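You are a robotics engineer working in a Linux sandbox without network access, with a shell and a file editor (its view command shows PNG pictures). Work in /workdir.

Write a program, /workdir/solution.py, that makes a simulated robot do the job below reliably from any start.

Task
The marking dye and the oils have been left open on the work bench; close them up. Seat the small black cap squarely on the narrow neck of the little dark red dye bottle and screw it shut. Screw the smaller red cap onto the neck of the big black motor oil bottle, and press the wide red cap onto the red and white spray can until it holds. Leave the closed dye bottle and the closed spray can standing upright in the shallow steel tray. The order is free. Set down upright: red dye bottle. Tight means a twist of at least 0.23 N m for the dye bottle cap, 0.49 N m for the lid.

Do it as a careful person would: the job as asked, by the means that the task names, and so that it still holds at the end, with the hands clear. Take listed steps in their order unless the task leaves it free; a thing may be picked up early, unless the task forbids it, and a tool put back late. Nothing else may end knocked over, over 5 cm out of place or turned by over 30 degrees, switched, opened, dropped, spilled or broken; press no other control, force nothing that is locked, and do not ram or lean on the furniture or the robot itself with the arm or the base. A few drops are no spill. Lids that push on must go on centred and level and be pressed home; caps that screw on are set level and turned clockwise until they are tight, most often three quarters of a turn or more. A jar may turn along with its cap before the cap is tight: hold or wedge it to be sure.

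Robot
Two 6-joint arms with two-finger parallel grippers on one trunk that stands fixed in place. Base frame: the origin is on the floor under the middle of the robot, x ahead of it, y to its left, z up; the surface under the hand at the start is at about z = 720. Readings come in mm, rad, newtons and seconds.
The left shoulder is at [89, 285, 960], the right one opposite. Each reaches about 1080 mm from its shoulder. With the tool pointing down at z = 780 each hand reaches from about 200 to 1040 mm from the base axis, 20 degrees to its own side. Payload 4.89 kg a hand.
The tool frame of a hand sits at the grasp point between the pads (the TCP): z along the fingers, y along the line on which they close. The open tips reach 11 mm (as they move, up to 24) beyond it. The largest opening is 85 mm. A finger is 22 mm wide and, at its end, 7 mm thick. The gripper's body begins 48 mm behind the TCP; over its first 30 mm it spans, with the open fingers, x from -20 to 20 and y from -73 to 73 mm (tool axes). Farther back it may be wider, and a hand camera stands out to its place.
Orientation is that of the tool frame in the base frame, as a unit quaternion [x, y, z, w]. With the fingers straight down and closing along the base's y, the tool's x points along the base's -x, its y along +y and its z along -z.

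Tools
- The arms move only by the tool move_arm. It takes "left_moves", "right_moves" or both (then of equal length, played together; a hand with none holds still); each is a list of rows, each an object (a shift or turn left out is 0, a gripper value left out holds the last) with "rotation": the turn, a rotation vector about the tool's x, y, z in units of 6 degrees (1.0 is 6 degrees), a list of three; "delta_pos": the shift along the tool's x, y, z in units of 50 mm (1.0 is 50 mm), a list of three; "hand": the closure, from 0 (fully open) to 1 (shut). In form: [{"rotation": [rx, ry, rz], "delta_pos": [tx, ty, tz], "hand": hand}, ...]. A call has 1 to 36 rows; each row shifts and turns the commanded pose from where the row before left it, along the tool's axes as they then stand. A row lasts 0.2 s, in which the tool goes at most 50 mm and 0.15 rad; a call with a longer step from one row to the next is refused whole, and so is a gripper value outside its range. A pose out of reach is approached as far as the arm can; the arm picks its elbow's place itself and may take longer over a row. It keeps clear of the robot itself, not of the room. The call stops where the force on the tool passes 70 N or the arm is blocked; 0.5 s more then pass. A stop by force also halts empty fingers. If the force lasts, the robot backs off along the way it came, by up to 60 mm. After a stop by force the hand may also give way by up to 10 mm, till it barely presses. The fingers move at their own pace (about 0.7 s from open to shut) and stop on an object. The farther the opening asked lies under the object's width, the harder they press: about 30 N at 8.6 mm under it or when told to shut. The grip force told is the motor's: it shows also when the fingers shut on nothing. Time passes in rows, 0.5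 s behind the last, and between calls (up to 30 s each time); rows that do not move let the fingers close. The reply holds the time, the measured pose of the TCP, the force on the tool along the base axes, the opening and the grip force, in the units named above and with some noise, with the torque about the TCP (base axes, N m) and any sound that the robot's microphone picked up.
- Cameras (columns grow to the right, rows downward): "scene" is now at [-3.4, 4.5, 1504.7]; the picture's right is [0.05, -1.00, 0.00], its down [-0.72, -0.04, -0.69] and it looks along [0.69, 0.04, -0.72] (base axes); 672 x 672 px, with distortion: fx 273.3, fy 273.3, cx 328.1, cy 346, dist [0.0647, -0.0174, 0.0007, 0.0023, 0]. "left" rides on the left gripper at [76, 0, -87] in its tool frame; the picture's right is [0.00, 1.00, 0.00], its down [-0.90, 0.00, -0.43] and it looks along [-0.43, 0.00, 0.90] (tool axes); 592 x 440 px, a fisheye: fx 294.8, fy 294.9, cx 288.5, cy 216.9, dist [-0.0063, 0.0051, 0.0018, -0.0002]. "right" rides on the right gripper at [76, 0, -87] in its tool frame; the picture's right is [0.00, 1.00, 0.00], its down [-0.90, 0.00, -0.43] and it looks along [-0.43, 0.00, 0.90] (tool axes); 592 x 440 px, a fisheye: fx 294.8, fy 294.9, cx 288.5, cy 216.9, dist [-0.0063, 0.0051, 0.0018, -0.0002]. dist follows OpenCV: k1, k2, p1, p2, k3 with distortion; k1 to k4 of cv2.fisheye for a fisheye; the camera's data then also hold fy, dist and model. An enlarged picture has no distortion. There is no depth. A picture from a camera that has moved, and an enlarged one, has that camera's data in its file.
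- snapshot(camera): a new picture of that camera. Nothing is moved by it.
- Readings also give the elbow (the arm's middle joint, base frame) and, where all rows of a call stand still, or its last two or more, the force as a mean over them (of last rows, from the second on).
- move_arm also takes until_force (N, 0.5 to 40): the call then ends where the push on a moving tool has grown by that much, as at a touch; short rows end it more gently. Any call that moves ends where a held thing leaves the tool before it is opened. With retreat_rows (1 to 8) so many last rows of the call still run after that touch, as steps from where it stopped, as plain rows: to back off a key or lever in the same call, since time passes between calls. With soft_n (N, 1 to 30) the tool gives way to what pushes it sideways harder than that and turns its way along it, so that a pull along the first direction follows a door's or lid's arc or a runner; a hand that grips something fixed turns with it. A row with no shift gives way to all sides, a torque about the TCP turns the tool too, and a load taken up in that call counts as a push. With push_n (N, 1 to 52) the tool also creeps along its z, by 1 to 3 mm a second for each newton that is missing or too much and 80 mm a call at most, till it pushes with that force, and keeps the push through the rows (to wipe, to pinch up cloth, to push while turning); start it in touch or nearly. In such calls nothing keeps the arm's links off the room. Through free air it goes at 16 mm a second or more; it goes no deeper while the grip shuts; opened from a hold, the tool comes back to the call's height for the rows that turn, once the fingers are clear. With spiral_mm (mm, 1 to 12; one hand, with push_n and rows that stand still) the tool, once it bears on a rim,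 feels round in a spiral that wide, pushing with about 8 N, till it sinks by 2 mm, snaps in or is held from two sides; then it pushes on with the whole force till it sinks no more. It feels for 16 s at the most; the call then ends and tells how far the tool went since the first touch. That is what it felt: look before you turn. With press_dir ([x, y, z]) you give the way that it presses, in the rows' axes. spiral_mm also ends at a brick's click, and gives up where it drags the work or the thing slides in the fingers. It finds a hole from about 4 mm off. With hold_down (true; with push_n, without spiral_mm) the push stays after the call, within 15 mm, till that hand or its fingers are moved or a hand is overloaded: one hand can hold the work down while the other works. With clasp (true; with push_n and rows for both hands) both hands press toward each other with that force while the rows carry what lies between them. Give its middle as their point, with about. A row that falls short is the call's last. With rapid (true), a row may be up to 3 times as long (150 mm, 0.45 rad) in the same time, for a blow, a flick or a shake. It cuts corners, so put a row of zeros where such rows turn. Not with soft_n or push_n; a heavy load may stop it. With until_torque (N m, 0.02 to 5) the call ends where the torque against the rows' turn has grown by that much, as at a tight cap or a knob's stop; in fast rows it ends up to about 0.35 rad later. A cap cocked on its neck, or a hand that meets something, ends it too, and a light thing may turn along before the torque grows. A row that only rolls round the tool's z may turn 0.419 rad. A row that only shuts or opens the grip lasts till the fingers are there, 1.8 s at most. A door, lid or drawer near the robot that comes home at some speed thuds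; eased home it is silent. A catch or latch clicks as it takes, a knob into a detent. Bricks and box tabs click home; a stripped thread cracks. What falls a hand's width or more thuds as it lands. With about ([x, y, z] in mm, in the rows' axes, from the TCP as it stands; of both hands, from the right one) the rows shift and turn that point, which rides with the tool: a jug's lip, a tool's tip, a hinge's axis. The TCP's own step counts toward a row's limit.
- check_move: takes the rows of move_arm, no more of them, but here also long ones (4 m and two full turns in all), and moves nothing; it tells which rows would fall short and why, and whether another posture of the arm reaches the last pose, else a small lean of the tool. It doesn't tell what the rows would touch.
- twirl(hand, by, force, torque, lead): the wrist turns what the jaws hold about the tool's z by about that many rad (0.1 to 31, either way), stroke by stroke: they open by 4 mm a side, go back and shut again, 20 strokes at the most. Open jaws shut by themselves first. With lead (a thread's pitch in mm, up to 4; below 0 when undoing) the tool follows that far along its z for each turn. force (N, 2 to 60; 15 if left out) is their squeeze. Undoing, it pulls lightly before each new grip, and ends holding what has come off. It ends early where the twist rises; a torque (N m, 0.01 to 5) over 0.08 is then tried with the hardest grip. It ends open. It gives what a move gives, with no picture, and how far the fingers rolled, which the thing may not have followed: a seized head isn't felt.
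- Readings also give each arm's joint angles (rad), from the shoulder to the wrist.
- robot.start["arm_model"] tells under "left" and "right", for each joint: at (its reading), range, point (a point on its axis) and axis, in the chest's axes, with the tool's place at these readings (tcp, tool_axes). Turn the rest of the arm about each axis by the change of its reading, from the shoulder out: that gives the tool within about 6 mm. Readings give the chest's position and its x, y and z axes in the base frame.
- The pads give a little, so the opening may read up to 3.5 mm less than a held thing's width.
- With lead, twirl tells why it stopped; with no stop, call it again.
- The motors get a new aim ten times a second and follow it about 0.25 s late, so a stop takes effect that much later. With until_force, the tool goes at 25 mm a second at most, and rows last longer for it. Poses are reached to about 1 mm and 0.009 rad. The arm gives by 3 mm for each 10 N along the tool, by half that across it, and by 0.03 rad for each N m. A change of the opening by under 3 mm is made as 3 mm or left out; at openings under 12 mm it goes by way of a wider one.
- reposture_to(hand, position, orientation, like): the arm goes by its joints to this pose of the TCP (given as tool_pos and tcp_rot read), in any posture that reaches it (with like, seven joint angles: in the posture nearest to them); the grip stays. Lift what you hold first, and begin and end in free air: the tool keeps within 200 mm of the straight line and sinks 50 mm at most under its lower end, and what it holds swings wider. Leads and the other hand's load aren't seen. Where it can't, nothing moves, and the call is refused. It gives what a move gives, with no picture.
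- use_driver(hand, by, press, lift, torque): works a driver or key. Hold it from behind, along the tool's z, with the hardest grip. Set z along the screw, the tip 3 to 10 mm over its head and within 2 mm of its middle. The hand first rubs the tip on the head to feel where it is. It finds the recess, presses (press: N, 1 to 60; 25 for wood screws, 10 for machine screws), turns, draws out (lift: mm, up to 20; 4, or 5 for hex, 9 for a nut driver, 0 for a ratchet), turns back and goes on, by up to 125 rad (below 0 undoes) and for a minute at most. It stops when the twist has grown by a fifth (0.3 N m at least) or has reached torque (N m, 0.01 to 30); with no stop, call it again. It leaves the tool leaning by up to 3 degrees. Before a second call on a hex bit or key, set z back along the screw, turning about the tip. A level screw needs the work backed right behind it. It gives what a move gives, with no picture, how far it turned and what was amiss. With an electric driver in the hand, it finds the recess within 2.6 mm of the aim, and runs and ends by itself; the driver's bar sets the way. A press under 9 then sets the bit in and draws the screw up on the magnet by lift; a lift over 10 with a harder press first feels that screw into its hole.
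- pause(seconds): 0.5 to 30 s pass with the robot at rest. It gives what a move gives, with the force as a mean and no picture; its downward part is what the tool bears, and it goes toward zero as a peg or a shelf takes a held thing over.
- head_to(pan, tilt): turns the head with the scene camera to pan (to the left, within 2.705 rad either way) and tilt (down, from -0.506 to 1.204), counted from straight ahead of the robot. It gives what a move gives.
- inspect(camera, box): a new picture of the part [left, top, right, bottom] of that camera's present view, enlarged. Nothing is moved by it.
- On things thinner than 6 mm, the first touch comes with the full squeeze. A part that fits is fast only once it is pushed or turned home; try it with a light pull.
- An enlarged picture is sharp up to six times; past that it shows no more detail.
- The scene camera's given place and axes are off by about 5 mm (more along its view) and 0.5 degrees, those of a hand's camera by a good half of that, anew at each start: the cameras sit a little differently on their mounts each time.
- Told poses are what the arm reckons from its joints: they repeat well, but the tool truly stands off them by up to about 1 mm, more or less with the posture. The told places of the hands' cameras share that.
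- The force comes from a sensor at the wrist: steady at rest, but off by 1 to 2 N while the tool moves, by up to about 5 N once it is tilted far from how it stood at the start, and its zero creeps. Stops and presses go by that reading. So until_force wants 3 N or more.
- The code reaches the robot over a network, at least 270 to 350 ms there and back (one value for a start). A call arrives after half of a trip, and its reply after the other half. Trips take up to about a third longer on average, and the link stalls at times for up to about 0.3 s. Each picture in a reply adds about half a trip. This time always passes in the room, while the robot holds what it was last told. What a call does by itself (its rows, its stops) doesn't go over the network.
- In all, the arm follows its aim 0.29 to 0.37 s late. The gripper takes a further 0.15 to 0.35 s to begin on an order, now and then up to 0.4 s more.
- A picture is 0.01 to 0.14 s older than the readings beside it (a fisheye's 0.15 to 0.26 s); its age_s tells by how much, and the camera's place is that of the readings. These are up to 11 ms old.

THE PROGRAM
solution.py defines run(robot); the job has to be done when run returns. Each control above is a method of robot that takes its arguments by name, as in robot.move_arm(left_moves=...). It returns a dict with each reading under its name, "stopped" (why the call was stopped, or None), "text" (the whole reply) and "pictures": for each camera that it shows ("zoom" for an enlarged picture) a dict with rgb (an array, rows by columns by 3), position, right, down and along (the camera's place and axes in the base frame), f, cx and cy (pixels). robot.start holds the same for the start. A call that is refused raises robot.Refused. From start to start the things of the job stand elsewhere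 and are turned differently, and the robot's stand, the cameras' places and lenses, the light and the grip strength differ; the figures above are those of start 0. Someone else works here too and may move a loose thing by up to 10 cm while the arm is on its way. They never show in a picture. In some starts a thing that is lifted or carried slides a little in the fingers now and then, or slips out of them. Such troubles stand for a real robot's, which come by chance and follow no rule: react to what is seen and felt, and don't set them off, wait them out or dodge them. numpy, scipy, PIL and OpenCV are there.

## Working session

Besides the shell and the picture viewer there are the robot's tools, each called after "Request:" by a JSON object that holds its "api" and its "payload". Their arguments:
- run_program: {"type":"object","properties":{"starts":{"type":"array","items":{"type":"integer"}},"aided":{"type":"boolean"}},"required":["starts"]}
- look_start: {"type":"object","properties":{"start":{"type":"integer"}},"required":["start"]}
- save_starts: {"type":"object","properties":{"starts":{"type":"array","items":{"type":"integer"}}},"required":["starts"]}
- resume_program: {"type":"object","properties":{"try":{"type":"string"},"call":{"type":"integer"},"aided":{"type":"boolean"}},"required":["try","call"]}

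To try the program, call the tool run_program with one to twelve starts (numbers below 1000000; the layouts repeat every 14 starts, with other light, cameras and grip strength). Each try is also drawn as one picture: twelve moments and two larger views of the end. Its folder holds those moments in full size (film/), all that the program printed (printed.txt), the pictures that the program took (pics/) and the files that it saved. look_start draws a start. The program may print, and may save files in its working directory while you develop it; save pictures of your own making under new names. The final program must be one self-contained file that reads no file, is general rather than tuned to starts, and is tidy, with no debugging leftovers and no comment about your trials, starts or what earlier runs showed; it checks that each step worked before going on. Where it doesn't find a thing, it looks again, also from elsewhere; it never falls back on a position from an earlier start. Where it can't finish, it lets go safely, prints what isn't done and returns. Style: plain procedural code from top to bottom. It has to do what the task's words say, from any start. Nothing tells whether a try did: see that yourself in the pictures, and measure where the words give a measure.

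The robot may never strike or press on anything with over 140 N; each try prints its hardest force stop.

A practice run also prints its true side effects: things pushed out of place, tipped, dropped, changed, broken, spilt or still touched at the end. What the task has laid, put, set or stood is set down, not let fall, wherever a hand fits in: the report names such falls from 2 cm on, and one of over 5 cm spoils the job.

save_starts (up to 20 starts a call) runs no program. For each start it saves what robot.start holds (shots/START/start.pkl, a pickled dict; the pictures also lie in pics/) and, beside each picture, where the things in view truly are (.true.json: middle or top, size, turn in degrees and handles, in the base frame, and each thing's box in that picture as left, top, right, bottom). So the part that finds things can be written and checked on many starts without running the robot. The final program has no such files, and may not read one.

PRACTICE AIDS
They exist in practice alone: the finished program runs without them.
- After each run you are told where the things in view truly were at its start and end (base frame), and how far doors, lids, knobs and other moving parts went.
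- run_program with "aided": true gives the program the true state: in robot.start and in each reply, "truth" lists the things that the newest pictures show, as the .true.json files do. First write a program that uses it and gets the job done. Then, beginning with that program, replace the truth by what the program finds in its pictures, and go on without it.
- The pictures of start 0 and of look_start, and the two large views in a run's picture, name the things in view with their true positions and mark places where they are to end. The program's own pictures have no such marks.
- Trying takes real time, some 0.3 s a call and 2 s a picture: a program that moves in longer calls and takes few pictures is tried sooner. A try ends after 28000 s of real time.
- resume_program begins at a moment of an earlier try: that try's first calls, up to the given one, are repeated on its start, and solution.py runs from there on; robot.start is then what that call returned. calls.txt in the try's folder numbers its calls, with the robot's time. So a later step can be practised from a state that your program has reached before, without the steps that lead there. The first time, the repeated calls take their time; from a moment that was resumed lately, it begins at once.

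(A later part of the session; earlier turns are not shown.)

View /workdir/dev/scenes0.png

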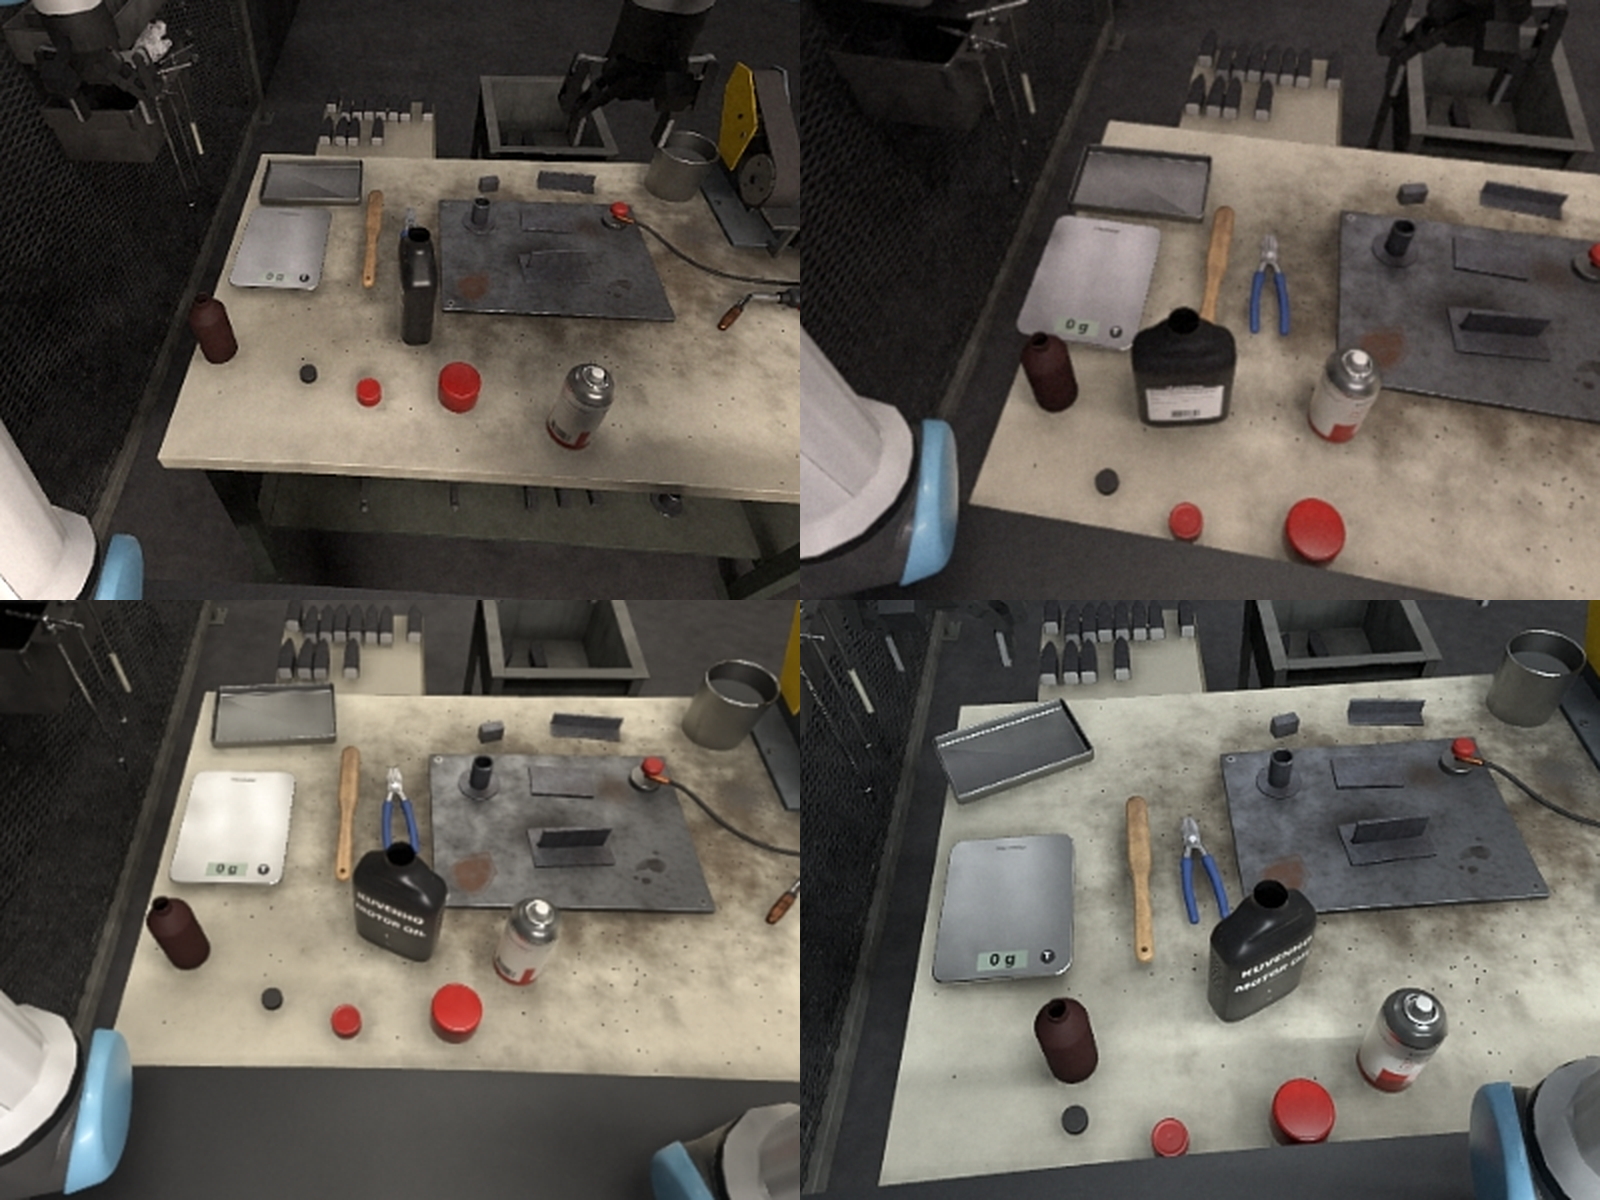

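View /workdir/dev/scenes4.png

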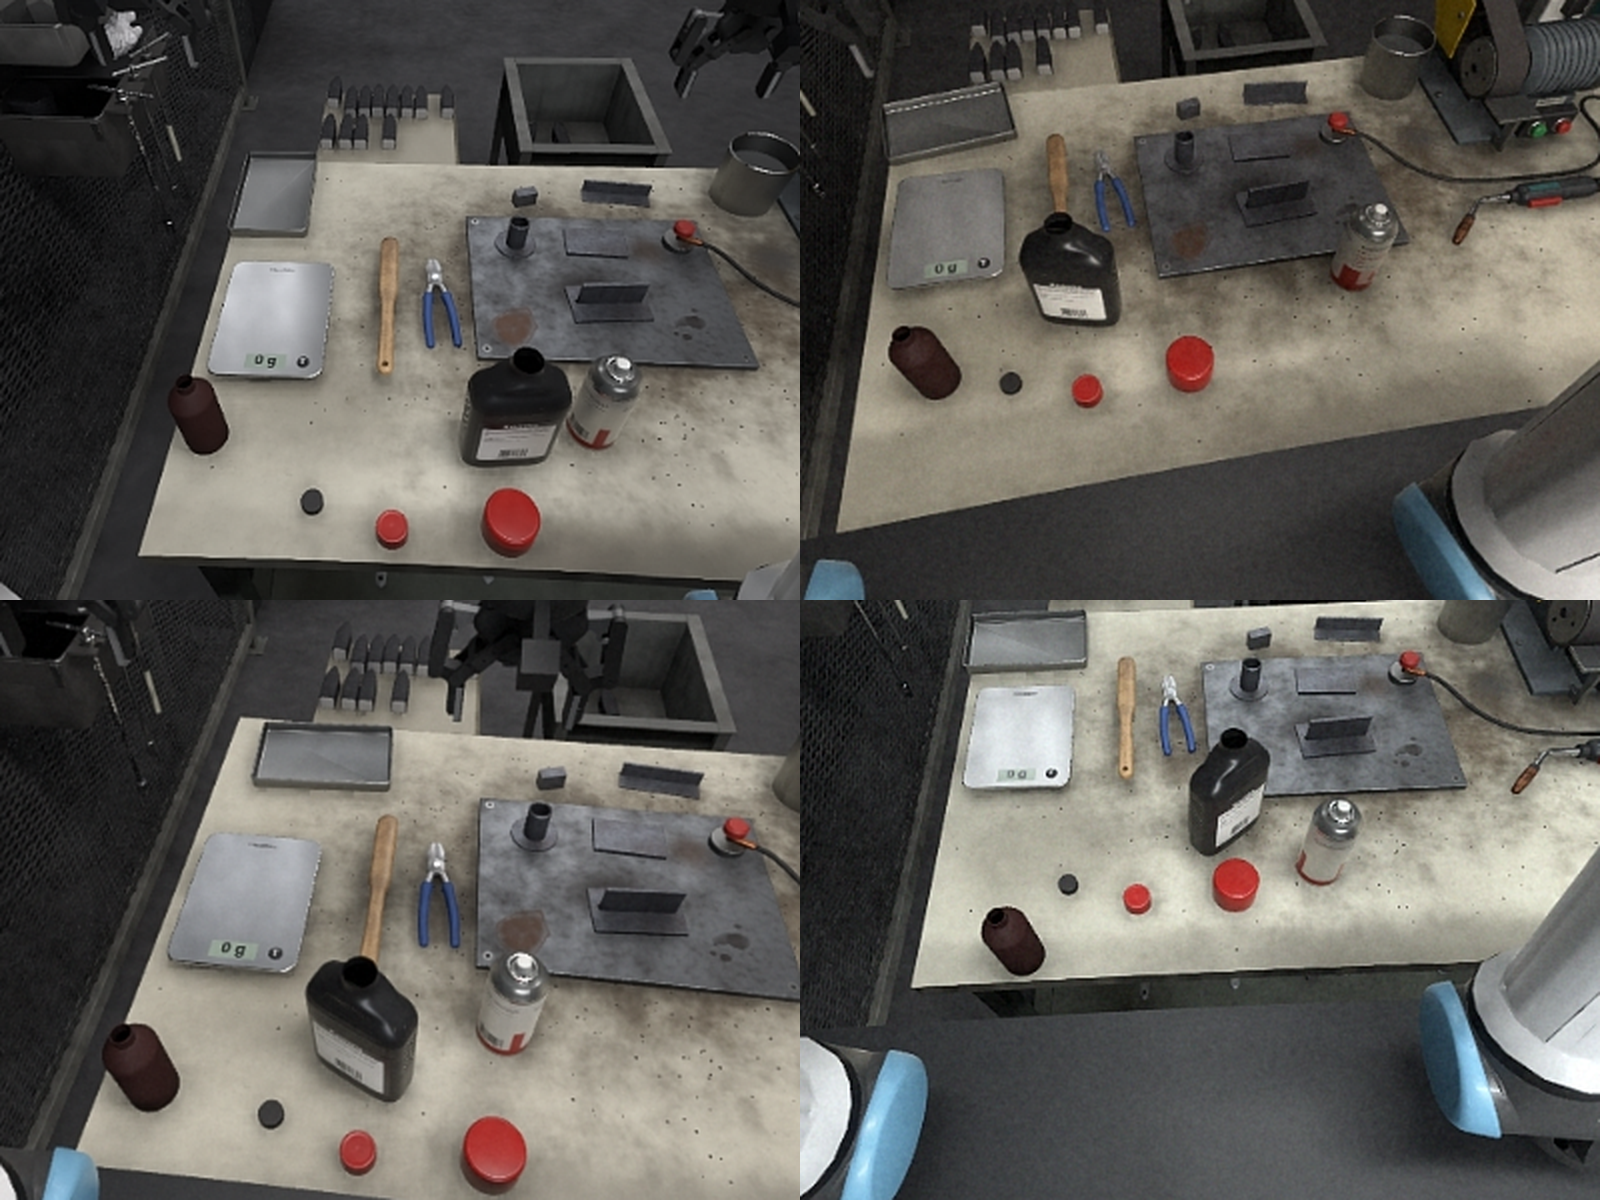

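View /workdir/dev/scenes8.png

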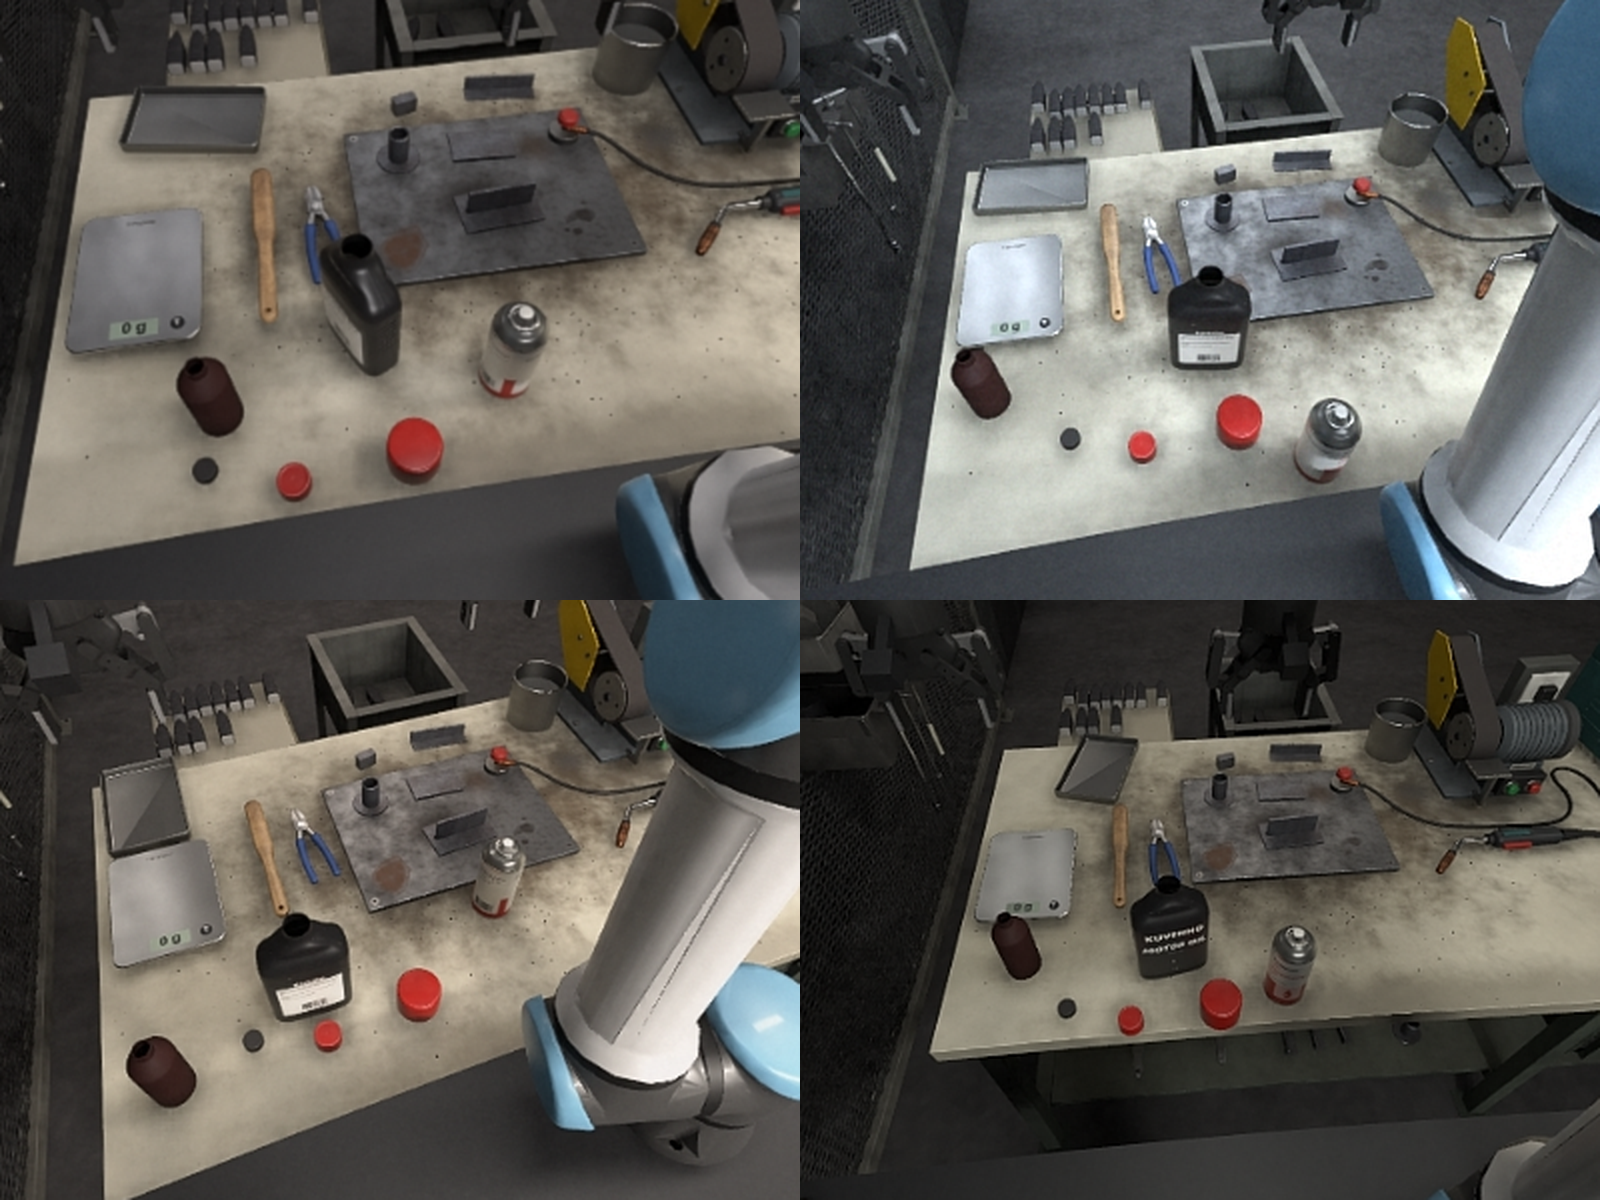

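View /workdir/dev/scenes12.png

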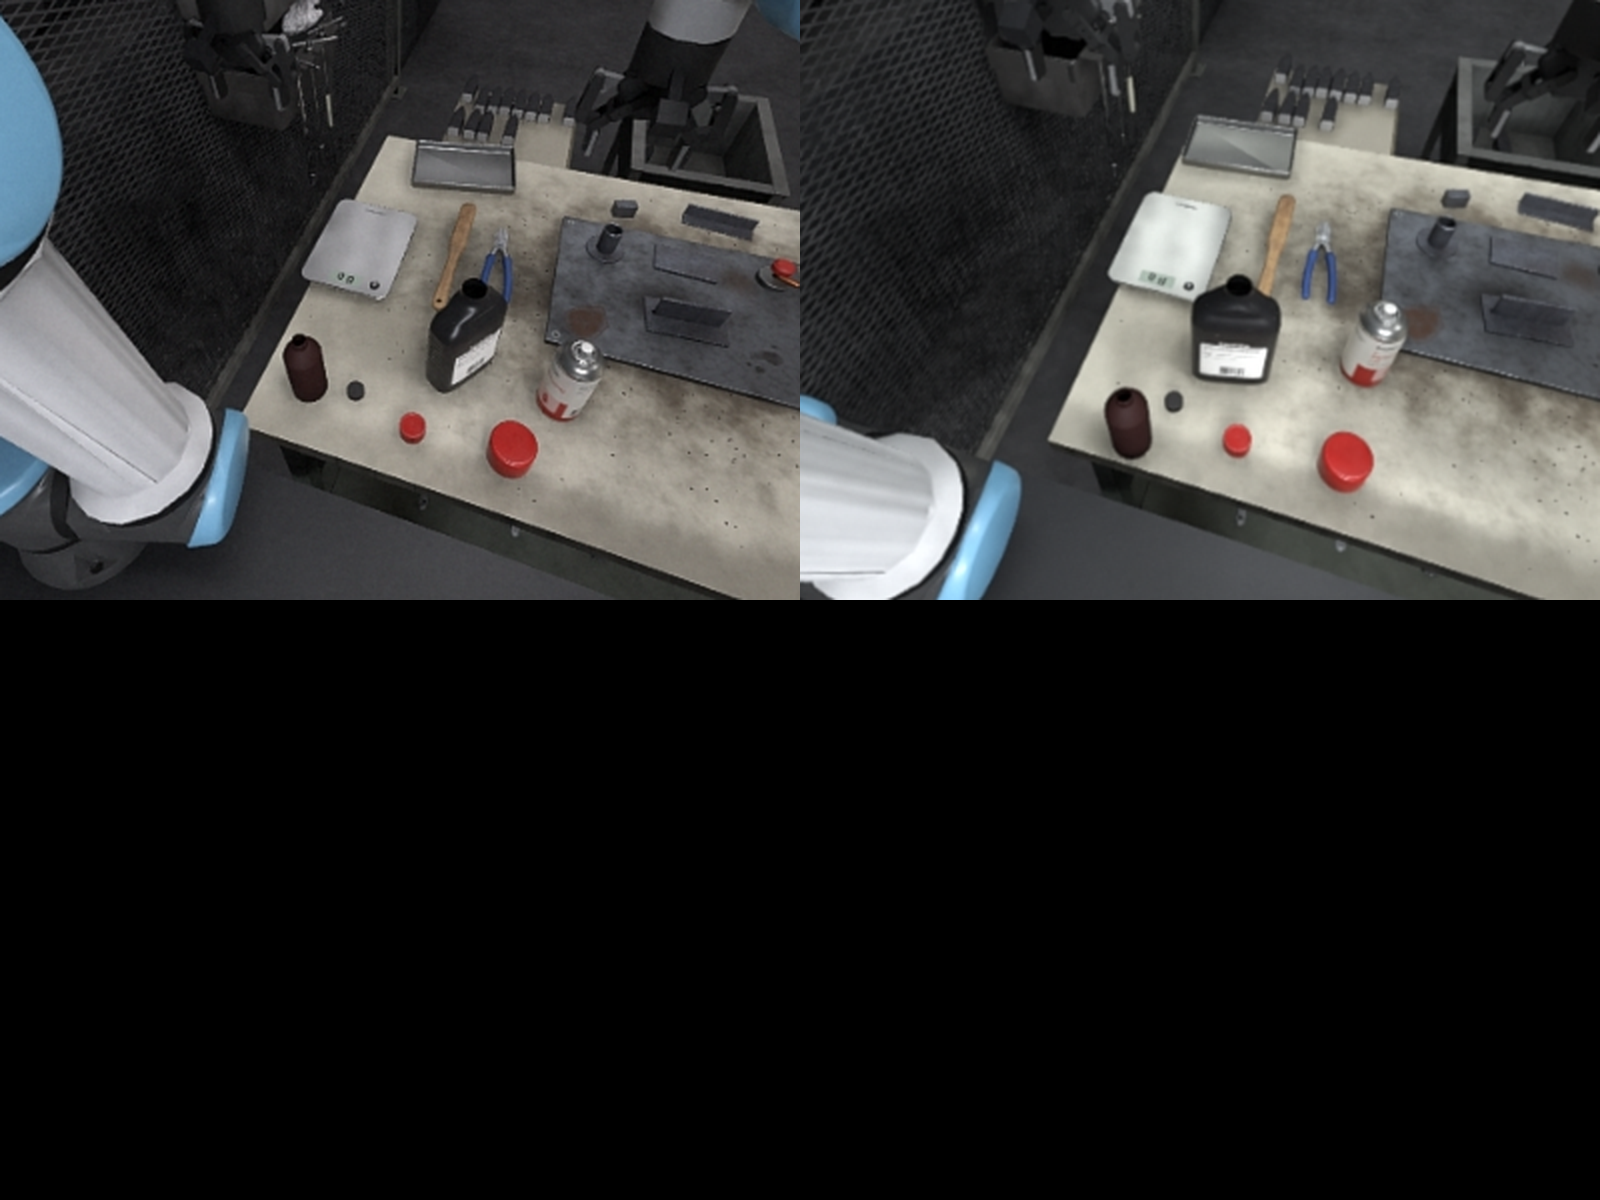

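Request:
{"api": "look_start", "payload": {"start": 3}}

```text
time_s: 0.0
left_tool_pos: [535.0, 165.3, 1101.7]
left_tcp_rot: [0.001, 1.0, 0.0, -0.001]
left_ft_force: [0.0, 0.0, 0.0]
left_torque: [0.0, 0.0, 0.0]
left_gripper_width: 85.1
left_grip_force: 0.0
left_joint angles: [0.241, 0.077, 0.0, 1.597, 1.672, 1.571, 0.239]
left_elbow: [90.0, 404.9, 1383.9]
right_tool_pos: [582.9, -389.0, 1102.7]
right_tcp_rot: [0.0, 1.0, -0.001, 0.0]
right_ft_force: [0.0, 0.0, 0.0]
right_torque: [0.0, 0.0, 0.0]
right_gripper_width: 85.1
right_grip_force: 0.0
right_joint angles: [-0.199, 0.04, 0.0, 1.634, 1.672, 1.573, -0.201]
right_elbow: [78.0, -416.1, 1385.1]
chest position: [0.0, 0.1, 960.0]
chest axes: [[1.0, -0.0002, 0.0], [0.0002, 1.0, 0.0], [0.0, 0.0, 1.0]]
head pan, tilt: [-0.08, 0.918]
pictures: runs/002_start3/pics/000_scene.png, runs/002_start3/pics/000_right.png, runs/002_start3/pics/000_left.png
```

```bash
cd /workdir; cat > solution.py <<'EOF'
import numpy as np, pickle
def run(robot):
    print([a for a in dir(robot) if not a.startswith('_')])
    s=robot.start
    print(s.keys())
    print(s.get('truth'))
    r=robot.head_to(pan=0.0,tilt=1.0)
    print(r['text']); print(r.keys(), r['pictures'].keys())
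    print(r.get('truth'))
    r=robot.inspect(camera='scene',box=[200,250,480,530])
    print(r['text']); print({k:v for k,v in r['pictures']['zoom'].items() if k!='rgb'}, r['pictures']['zoom']['rgb'].shape)
    print(r.get('truth'))
    r=robot.inspect(camera='scene',box=[280,330,392,442])
    print(r['text']); print({k:v for k,v in r['pictures']['zoom'].items() if k!='rgb'}, r['pictures']['zoom']['rgb'].shape)
    print(r.get('truth'))
    r=robot.move_arm(left_moves=[{'delta_pos':[0.9,0,0]}]*4)
    print(r['text']); print(r.keys(), r['pictures'].keys())
    r=robot.inspect(camera='left',box=[200,20,400,220])
    print(r['text']); print({k:v for k,v in r['pictures']['zoom'].items() if k!='rgb'}, r['pictures']['zoom']['rgb'].shape)
    print(r.get('truth'))
    r=robot.check_move(left_moves=[{'delta_pos':[3,0,6]}])
    print(r)
    r=robot.check_move(left_moves=[{'delta_pos':[-30,0,6]}])
    print(r)
EOF
```

```text
(no output)
```

Request:
{"api": "run_program", "payload": {"starts": [3], "aided": true}}

```text
start 3: the program ran to its end; ended at 5 s after 7 calls; force stops 0; side effects: none; picture: runs/003_start3/film.png
truly, at the start (base frame, mm): marking dye bottle middle [293.0, 103.0, 789.0], turned 18.0 degrees; steel parts tray middle [797.0, 202.0, 731.0], turned 112.0 degrees; motor oil bottle middle [362.0, -115.0, 831.0], turned -65.0 degrees; penetrating oil can middle [259.0, -250.0, 801.0], turned -62.0 degrees; steel tee bracket middle [565.0, -330.0, 757.0], turned -86.0 degrees; bench scale middle [505.0, 190.0, 729.0], turned -90.0 degrees; earth magnet middle [698.0, -476.0, 755.0], turned -115.0 degrees; bench scale tare button middle [419.0, 135.0, 739.0], slid to -0.0 (shut 0.0, open 2.0); steel base plate middle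 [695.0, -335.0, 736.0], turned -93.0 degrees; wire brush middle [530.0, 15.0, 740.0], turned 0.0 degrees; steel pipe foot middle [690.0, -200.0, 759.0], turned -90.0 degrees; drive wheel middle [700.0, -715.0, 850.0], turned to 0.0 degrees (shut 0.0, open 360.0); pliers middle [547.0, -73.0, 728.0], turned 5.0 degrees; angle iron offcut middle [825.0, -400.0, 735.0], turned -96.0 degrees
truly, at the end (base frame, mm): marking dye bottle middle [293.0, 103.0, 789.0], turned 18.0 degrees; steel parts tray middle [797.0, 202.0, 731.0], turned 112.0 degrees; motor oil bottle middle [362.0, -115.0, 831.0], turned -65.0 degrees; penetrating oil can middle [259.0, -250.0, 801.0], turned -62.0 degrees; steel tee bracket middle [565.0, -330.0, 757.0], turned -86.0 degrees; bench scale tare button middle [419.0, 135.0, 739.0], slid to -0.0 (shut 0.0, open 2.0); earth magnet middle [698.0, -476.0, 755.0], turned -115.0 degrees; steel base plate middle [695.0, -335.0, 736.0], turned -93.0 degrees; dye bottle cap middle [225.0, 100.0, 727.0], turned -90.0 degrees; bench scale middle [505.0, 190.0, 729.0], turned -90.0 degrees; steel pipe foot middle [690.0, -200.0, 759.0], turned -90.0 degrees; drive wheel middle [700.0, -715.0, 850.0], turned to 0.0 degrees (shut 0.0, open 360.0); lid middle [195.0, 0.0, 731.0], turned -90.0 degrees; wire brush middle [530.0, 15.0, 740.0], turned 0.0 degrees; angle iron offcut middle [825.0, -400.0, 735.0], turned -96.0 degrees
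truly, parts that move: bench scale tare button slides from 0 (shut) to 2 (open) mm: -0 at the start, -0 to -0 on the way, -0 at the end; drive wheel turns from 0 (shut) to 360 (open) degrees: 0 at the start, 0 to 0 on the way, 0 at the end
se from here)', 'left hand would fall short': 'row 1 (row 1: joint 3 at its end (1 is at the shoulder); short by 971.0 mm and 0.0 rad; no clear posture reaches the last pose from here)', 'truth': [{'name': 'marking dye bottle', 'centre': [293.0, 103.0, 789.0], 'size': [56.0, 56.0, 139.0], 'yaw': 18.0, 'tilt': 0, 'foot_top_z': [720.0, 859.0]}, {'name': 'steel parts tray', 'centre': [797.0, 202.0, 731.0], 'size': [220.0, 140.0, 22.0], 'yaw': 112.0, 'tilt': 0, 'foot_top_z': [720.0, 742.0]}, {'name': 'motor oil bottle', 'centre': [362.0, -115.0, 831.0], 'size': [117.0, 58.0, 223.0], 'yaw': -65.0, 'tilt': 0, 'foot_top_z': [720.0, 943.0]}, {'name': 'penetrating oil can', 'centre': [259.0, -250.0, 801.0], 'size': [66.0, 66.0, 162.0], 'yaw': -62.0, 'tilt': 0, 'foot_top_z': [720.0, 881.0]}, {'name': 'steel tee bracket', 'centre': [565.0, -330.0, 757.0], 'size': [120.0, 70.0, 51.0], 'yaw': -86.0, 'tilt': 0, 'foot_top_z': [732.0, 783.0]}, {'name': 'bench scale tare button', 'centre': [419.0, 135.0, 739.0], 'handles': [[419.0, 135.0, 741.0]], 'moves': 'slides', 'axis': [0.0, 0.0, -1.0], 'now': -0.0, 'shut_open': [0.0, 2.0]}, {'name': 'earth magnet', 'centre': [698.0, -476.0, 755.0], 'size': [59.0, 50.0, 46.0], 'yaw': -115.0, 'tilt': 0, 'foot_top_z': [732.0, 778.0]}, {'name': 'steel base plate', 'centre': [695.0, -335.0, 736.0], 'size': [100.0, 60.0, 8.0], 'yaw': -93.0, 'tilt': 0, 'foot_top_z': [732.0, 740.0]}, {'name': 'dye bottle cap', 'centre': [225.0, 100.0, 727.0], 'size': [28.0, 28.0, 14.0], 'yaw': -90.0, 'tilt': 0, 'foot_top_z': [720.0, 734.0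]}, {'name': 'bench scale', 'centre': [505.0, 190.0, 729.0], 'size': [170.0, 220.0, 18.0], 'yaw': -90.0, 'tilt': 0, 'foot_top_z': [720.0, 738.0]}, {'name': 'steel pipe foot', 'centre': [690.0, -200.0, 759.0], 'size': [68.0, 68.0, 55.0], 'yaw': -90.0, 'tilt': 0, 'foot_top_z': [732.0, 787.0]}, {'name': 'drive wheel', 'centre': [700.0, -715.0, 850.0], 'moves': 'turns', 'axis': [0.0, -1.0, 0.0], 'pivot': [700.0, -715.0, 850.0], 'now': 0.0, 'shut_open': [0.0, 360.0]}, {'name': 'lid', 'centre': [195.0, 0.0, 731.0], 'size': [40.0, 40.0, 22.0], 'yaw': -90.0, 'tilt': 0, 'foot_top_z': [720.0, 742.0]}, {'name': 'wire brush', 'centre': [530.0, 15.0, 740.0], 'size': [266.0, 30.0, 40.0], 'yaw': 0.0, 'tilt': 0, 'foot_top_z': [720.0, 760.0], 'handles': [[454.0, 15.0, 753.0]]}, {'name': 'angle iron offcut', 'centre': [825.0, -400.0, 735.0], 'size': [120.0, 30.0, 30.0], 'yaw': -96.0, 'tilt': 0, 'foot_top_z': [720.0, 750.0]}], 'pictures': {}}
```

```bash
cd /workdir; ls -R runs/003_start3; cut -c1-900 runs/003_start3/printed.txt | grep -v "^\[{'name" | grep -v -E "^(left|right)_(elbow|joint|grip|torque|ft)|^chest"; cat runs/003_start3/calls.txt
```

```text
runs/003_start3:
calls.txt
film
film.png
pics
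printed.txt
solution.py

runs/003_start3/film:
00_0s.png
01_0s.png
02_0s.png
03_0s.png
04_0s.png
05_0s.png
06_5s.png
07_5s.png
08_5s.png
09_5s.png
10_5s.png
11_5s.png

runs/003_start3/pics:
000_left.json
000_left.png
000_right.json
000_right.png
000_scene.json
000_scene.png
002_zoom.json
002_zoom.png
003_zoom.json
003_zoom.png
005_zoom.json
005_zoom.png
['Refused', 'start']
dict_keys(['stopped', 'text', 'time_s', 'left_tool_pos', 'left_tcp_rot', 'left_ft_force', 'left_torque', 'left_gripper_width', 'left_grip_force', 'left_joint angles', 'left_elbow', 'right_tool_pos', 'right_tcp_rot', 'right_ft_force', 'right_torque', 'right_gripper_width', 'right_grip_force', 'right_joint angles', 'right_elbow', 'chest position', 'chest axes', 'head pan, tilt', 'truth', 'pictures', 'arm_model'])
time_s: 1.2
left_tool_pos: [534.9, 165.4, 1101.7]
left_tcp_rot: [0.0, 1.0, 0.0, -0.001]
right_tool_pos: [583.0, -388.9, 1102.7]
right_tcp_rot: [-0.001, 1.0, -0.001, 0.0]
head pan, tilt: [-0.002, 1.002]
dict_keys(['stopped', 'text', 'time_s', 'left_tool_pos', 'left_tcp_rot', 'left_ft_force', 'left_torque', 'left_gripper_width', 'left_grip_force', 'left_joint angles', 'left_elbow', 'right_tool_pos', 'right_tcp_rot', 'right_ft_force', 'right_torque', 'right_gripper_width', 'right_grip_force', 'right_joint angles', 'right_elbow', 'chest position', 'chest axes', 'head pan, tilt', 'truth', 'pictures']) dict_keys([])
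2.43 times; it has an f, cx and cy of its own
{'position': array([ -14.5,   -0. , 1489.6]), 'right': array([-9.e-04, -1.e+00,  0.e+00]), 'down': array([-8.424e-01,  7.000e-04, -5.388e-01]), 'along': array([ 5.388e-01, -5.000e-04, -8.424e-01]), 'f': 831.0, 'cx': 308.9, 'cy': 232.5, 'age_s': 0.056} (672, 672, 3)
6.01 times; it has an f, cx and cy of its own
{'position': array([ -14.5,   -0. , 1489.6]), 'right': array([-9.e-04, -1.e+00,  0.e+00]), 'down': array([-8.424e-01,  7.000e-04, -5.388e-01]), 'along': array([ 5.388e-01, -5.000e-04, -8.424e-01]), 'f': 2057.6, 'cx': 288.9, 'cy': 97.2, 'age_s': 0.027} (672, 672, 3)
time_s: 3.9
left_tool_pos: [355.1, 165.5, 1101.9]
left_tcp_rot: [0.0, 1.0, 0.0, 0.001]
right_tool_pos: [583.0, -389.0, 1102.5]
right_tcp_rot: [-0.001, 1.0, 0.0, -0.001]
left joints allow a turn about the tool's z of: [3.316, -2.618]
head pan, tilt: [-0.002, 1.002]
dict_keys(['stopped', 'text', 'time_s', 'left_tool_pos', 'left_tcp_rot', 'left_ft_force', 'left_torque', 'left_gripper_width', 'left_grip_force', 'left_joint angles', 'left_elbow', 'right_tool_pos', 'right_tcp_rot', 'right_ft_force', 'right_torque', 'right_gripper_width', 'right_grip_force', 'right_joint angles', 'right_elbow', "left joints allow a turn about the tool's z of", 'chest position', 'chest axes', 'head pan, tilt', 'truth', 'pictures']) dict_keys([])
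2.36 times; it has an f, cx and cy of its own
{'position': array([ 279.3,  165.3, 1189.8]), 'right': array([ 1.7e-03,  1.0e+00, -5.0e-04]), 'down': array([ 0.9031, -0.0014,  0.4295]), 'along': array([ 0.4295, -0.0012, -0.9031]), 'f': 694.5, 'cx': 258.6, 'cy': 584.0, 'age_s': 0.172} (592, 592, 3)
{'stopped': None, 'text': 'every row is in reach', 'every row is in reach': '', 'truth': [{'name': 'marking dye bottle', 'centre': [293.0, 103.0, 789.0], 'size': [56.0, 56.0, 139.0], 'yaw': 18.0, 'tilt': 0, 'foot_top_z': [720.0, 859.0]}, {'name': 'steel parts tray', 'centre': [797.0, 202.0, 731.0], 'size': [220.0, 140.0, 22.0], 'yaw': 112.0, 'tilt': 0, 'foot_top_z': [720.0, 742.0]}, {'name': 'motor oil bottle', 'centre': [362.0, -115.0, 831.0], 'size': [117.0, 58.0, 223.0], 'yaw': -65.0, 'tilt': 0, 'foot_top_z': [720.0, 943.0]}, {'name': 'penetrating oil can', 'centre': [259.0, -250.0, 801.0], 'size': [66.0, 66.0, 162.0], 'yaw': -62.0, 'tilt': 0, 'foot_top_z': [720.0, 881.0]}, {'name': 'steel tee bracket', 'centre': [565.0, -330.0, 757.0], 'size': [120.0, 70.0, 51.0], 'yaw': -86.0, 'tilt': 0, 'foot_top_z': [732.0, 783.0]}, {'name': 'bench scale tare button', 'centre': [419.0, 135.0, 739.
{'stopped': None, 'text': 'left hand would fall short: row 1 (row 1: joint 3 at its end (1 is at the shoulder); short by 971.0 mm and 0.0 rad; no clear posture reaches the last pose from here)', 'left hand would fall short': 'row 1 (row 1: joint 3 at its end (1 is at the shoulder); short by 971.0 mm and 0.0 rad; no clear posture reaches the last pose from here)', 'truth': [{'name': 'marking dye bottle', 'centre': [293.0, 103.0, 789.0], 'size': [56.0, 56.0, 139.0], 'yaw': 18.0, 'tilt': 0, 'foot_top_z': [720.0, 859.0]}, {'name': 'steel parts tray', 'centre': [797.0, 202.0, 731.0], 'size': [220.0, 140.0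, 22.0], 'yaw': 112.0, 'tilt': 0, 'foot_top_z': [720.0, 742.0]}, {'name': 'motor oil bottle', 'centre': [362.0, -115.0, 831.0], 'size': [117.0, 58.0, 223.0], 'yaw': -65.0, 'tilt': 0, 'foot_top_z': [720.0, 943.0]}, {'name': 'penetrating oil can', 'centre': [259.0, -250.0, 801.0], 'size': [66.0
1 1.2 s head_to
2 1.5 s inspect
3 2.0 s inspect
4 3.9 s move_arm
5 4.1 s inspect
6 4.6 s check_move
7 4.9 s check_move
```

View /workdir/runs/003_start3/film.png

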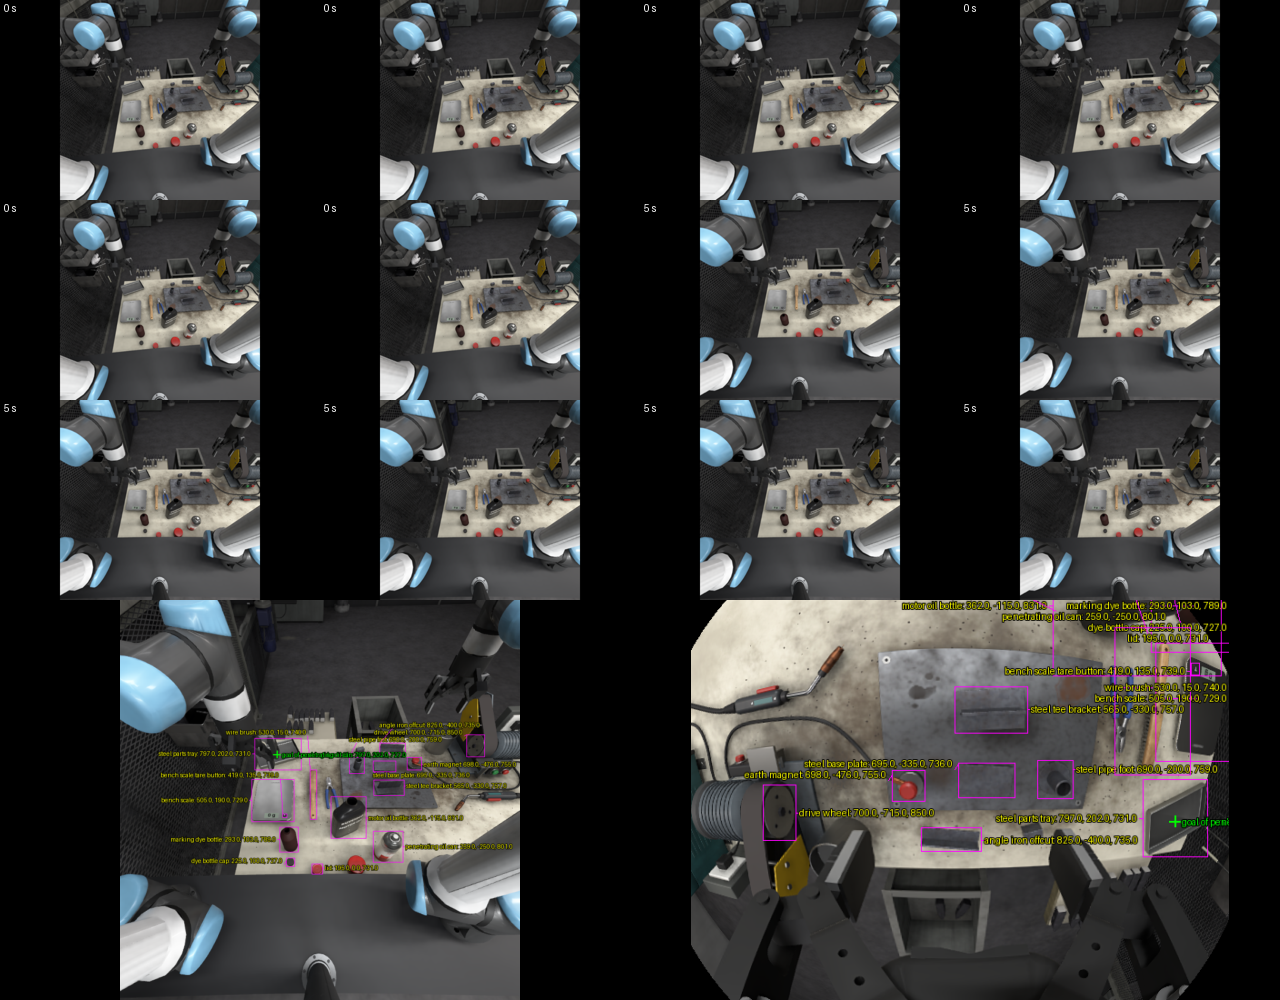

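View /workdir/runs/003_start3/pics/002_zoom.png

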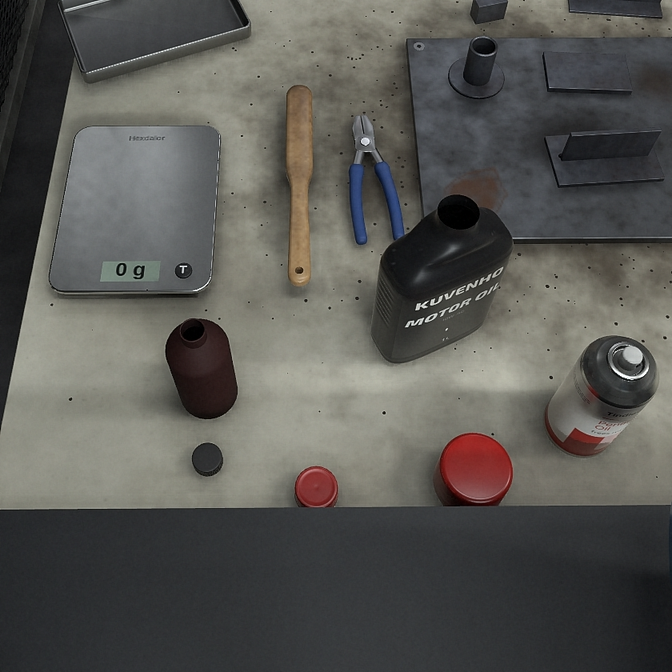

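View /workdir/runs/003_start3/pics/003_zoom.png

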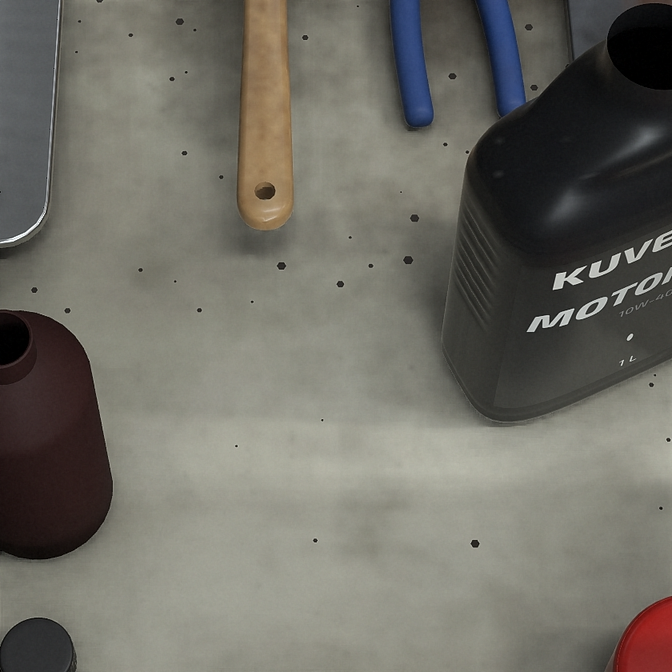

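View /workdir/runs/003_start3/pics/005_zoom.png

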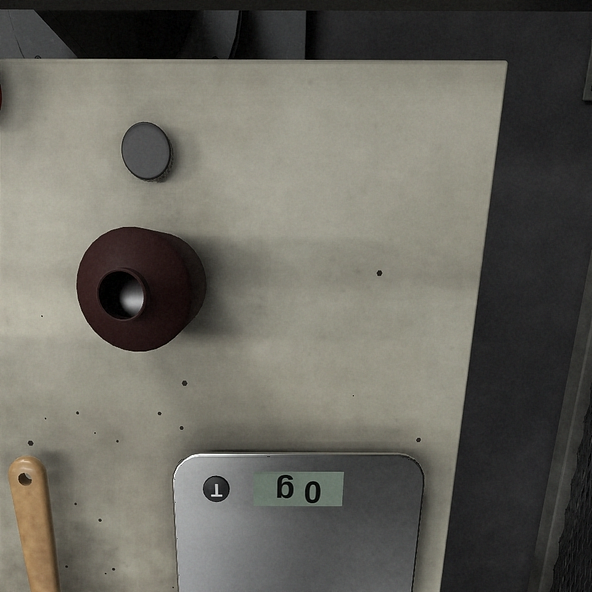

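View /workdir/runs/003_start3/film/08_5s.png

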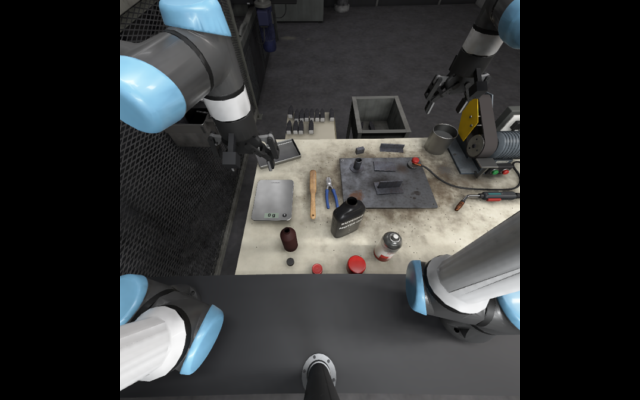

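```bash
cd /workdir; cat > dev/base.py <<'EOF'
import numpy as np, pickle, cv2
from scipy.spatial.transform import Rotation as Rot
np.set_printoptions(precision=2, suppress=True, linewidth=200)
S = {}
def call(name, **kw):
    r = getattr(S['robot'], name)(**kw)
    if 'left_tool_pos' in r: S['r'] = r
    if 'truth' in r: S['truth'] = r['truth']
    return r
def pose(h):
    r = S['r']
    return np.array(r[h+'_tool_pos'], float), Rot.from_quat(r[h+'_tcp_rot']).as_matrix()
def rz(a): return Rot.from_euler('z', a).as_matrix()
def ry(a): return Rot.from_euler('y', a).as_matrix()
DOWN = np.diag([-1., 1., -1.])
def ori(yaw, tilt=0.):
    return rz(np.radians(yaw)) @ DOWN @ ry(np.radians(tilt))
def rows_between(p0, R0, p1, R1, step=45., turn=0.14):
    w = Rot.from_matrix(R0.T @ R1).as_rotvec()
    n = int(max(1, np.ceil(np.linalg.norm(p1-p0)/step), np.ceil(np.linalg.norm(w)/turn)))
    rows = []
    for i in range(n):
        R = R0 @ Rot.from_rotvec(w*i/n).as_matrix()
        rows.append({'rotation': list(np.degrees(w/n)/6), 'delta_pos': list(R.T @ (p1-p0)/n/50)})
    return rows
def go(h, p=None, R=None, step=45., turn=0.14, hand=None, **kw):
    p0, R0 = pose(h)
    p = p0 if p is None else np.array(p, float)
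    R = R0 if R is None else R
    rows = rows_between(p0, R0, p, R, step, turn)
    if hand is not None: rows[0]['hand'] = hand
    for i in range(0, len(rows), 36):
        r = call('move_arm', **{h+'_moves': rows[i:i+36]}, **kw)
        if r['stopped']: print('  stopped:', r['stopped']); break
    return r
def grip(h, width):
    return call('move_arm', **{h+'_moves': [{'hand': float(np.clip(1-width/85., 0, 1))}]})
STD = {'stopped','text','time_s','chest position','chest axes','head pan, tilt','truth','pictures'}
def show(tag, h, r=None):
    r = r or S['r']
    ex = {k: v for k, v in r.items() if k not in STD and not k.startswith(('left_', 'right_')) and 'joints allow' not in k and k!='arm_model'}
    print(tag, 't', r['time_s'], r[h+'_tool_pos'], 'F', r[h+'_ft_force'], 'T', r[h+'_torque'], 'w', r[h+'_gripper_width'], 'g', r[h+'_grip_force'], 'stop:', r['stopped'], ex)
def project(pic, P):
    d = np.atleast_2d(P) - pic['position']
    x, y, z = d @ pic['right'], d @ pic['down'], d @ pic['along']
    m = pic.get('model')
    if m == 'fisheye':
        r = np.hypot(x, y); t = np.arctan2(r, z); k = pic['dist']
        s = t*(1+k[0]*t**2+k[1]*t**4+k[2]*t**6+k[3]*t**8)/np.maximum(r, 1e-9)
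        a, b = x*s, y*s
    else:
        a, b = x/z, y/z
        if m == 'radial':
            k1, k2, p1, p2, k3 = pic['dist']; r2 = a*a+b*b
            s = 1+k1*r2+k2*r2**2+k3*r2**3
            a, b = a*s+2*p1*a*b+p2*(r2+2*a*a), b*s+p1*(r2+2*b*b)+2*p2*a*b
    return np.stack([pic['cx']+pic['f']*a, pic['cy']+pic.get('fy', pic['f'])*b], -1)
def snap(cam):
    return call('snapshot', camera=cam)['pictures'][cam]
def campic(cam):
    pic = dict(S['robot'].start['pictures'][cam]) if 'start' not in S else dict(S['start']['pictures'][cam])
    if cam != 'scene':
        p, R = pose(cam)
        pic['position'] = p + R @ [76, 0, -87.]
        pic['right'] = R @ [0, 1, 0.]; pic['down'] = R @ [-0.902, 0, -0.431]; pic['along'] = R @ [-0.431, 0, 0.902]
    return pic
def zoom(cam, P, half):
    pic = campic(cam) if cam != 'scene' or 'scenepic' not in S else S['scenepic']
    u, v = project(pic, np.array(P, float))[0]
    H, W = pic['rgb'].shape[:2]
    u = np.clip(u, half, W-half); v = np.clip(v, half, H-half)
    return call('inspect', camera=cam, box=[int(u-half), int(v-half), int(u+half), int(v+half)])['pictures']['zoom']
def truth(name, size=None):
    for t in S['truth']:
        if t['name'] == name and (size is None or abs(t['size'][0]-size) < 4): return t
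def begin(robot):
    S['robot'] = robot; S['r'] = robot.start; S['truth'] = robot.start.get('truth')
    if not robot.start['pictures'].get('left') or not robot.start['pictures'].get('scene'):
        S['start'] = {'pictures': {c: snap(c) for c in ('left', 'right', 'scene')}}
EOF
cat > dev/e1.py <<'EOF'
def run(robot):
    begin(robot)
    out=[]
    go('right',[500,-200,1080],ori(90))
    # left camera looks toward -y, level
    go('left',[500,330,1150],ori(0))
    go('left',[500,250,1150],rz(np.radians(-90))@DOWN@ry(np.radians(-55)))
    show('l','left')
    for yaw,w in ((0,85),(90,85),(90,40),(90,28)):
        go('right',[500,-200,1080],ori(yaw),hand=1-w/85)
        grip('right',w)
        z=zoom('left',[500,-200,1200],110)
        out.append((z,pose('right'),w))
    pickle.dump(out,open('hand.pkl','wb'))
EOF
cat dev/base.py dev/e1.py > solution.py
```

```text
(no output)
```

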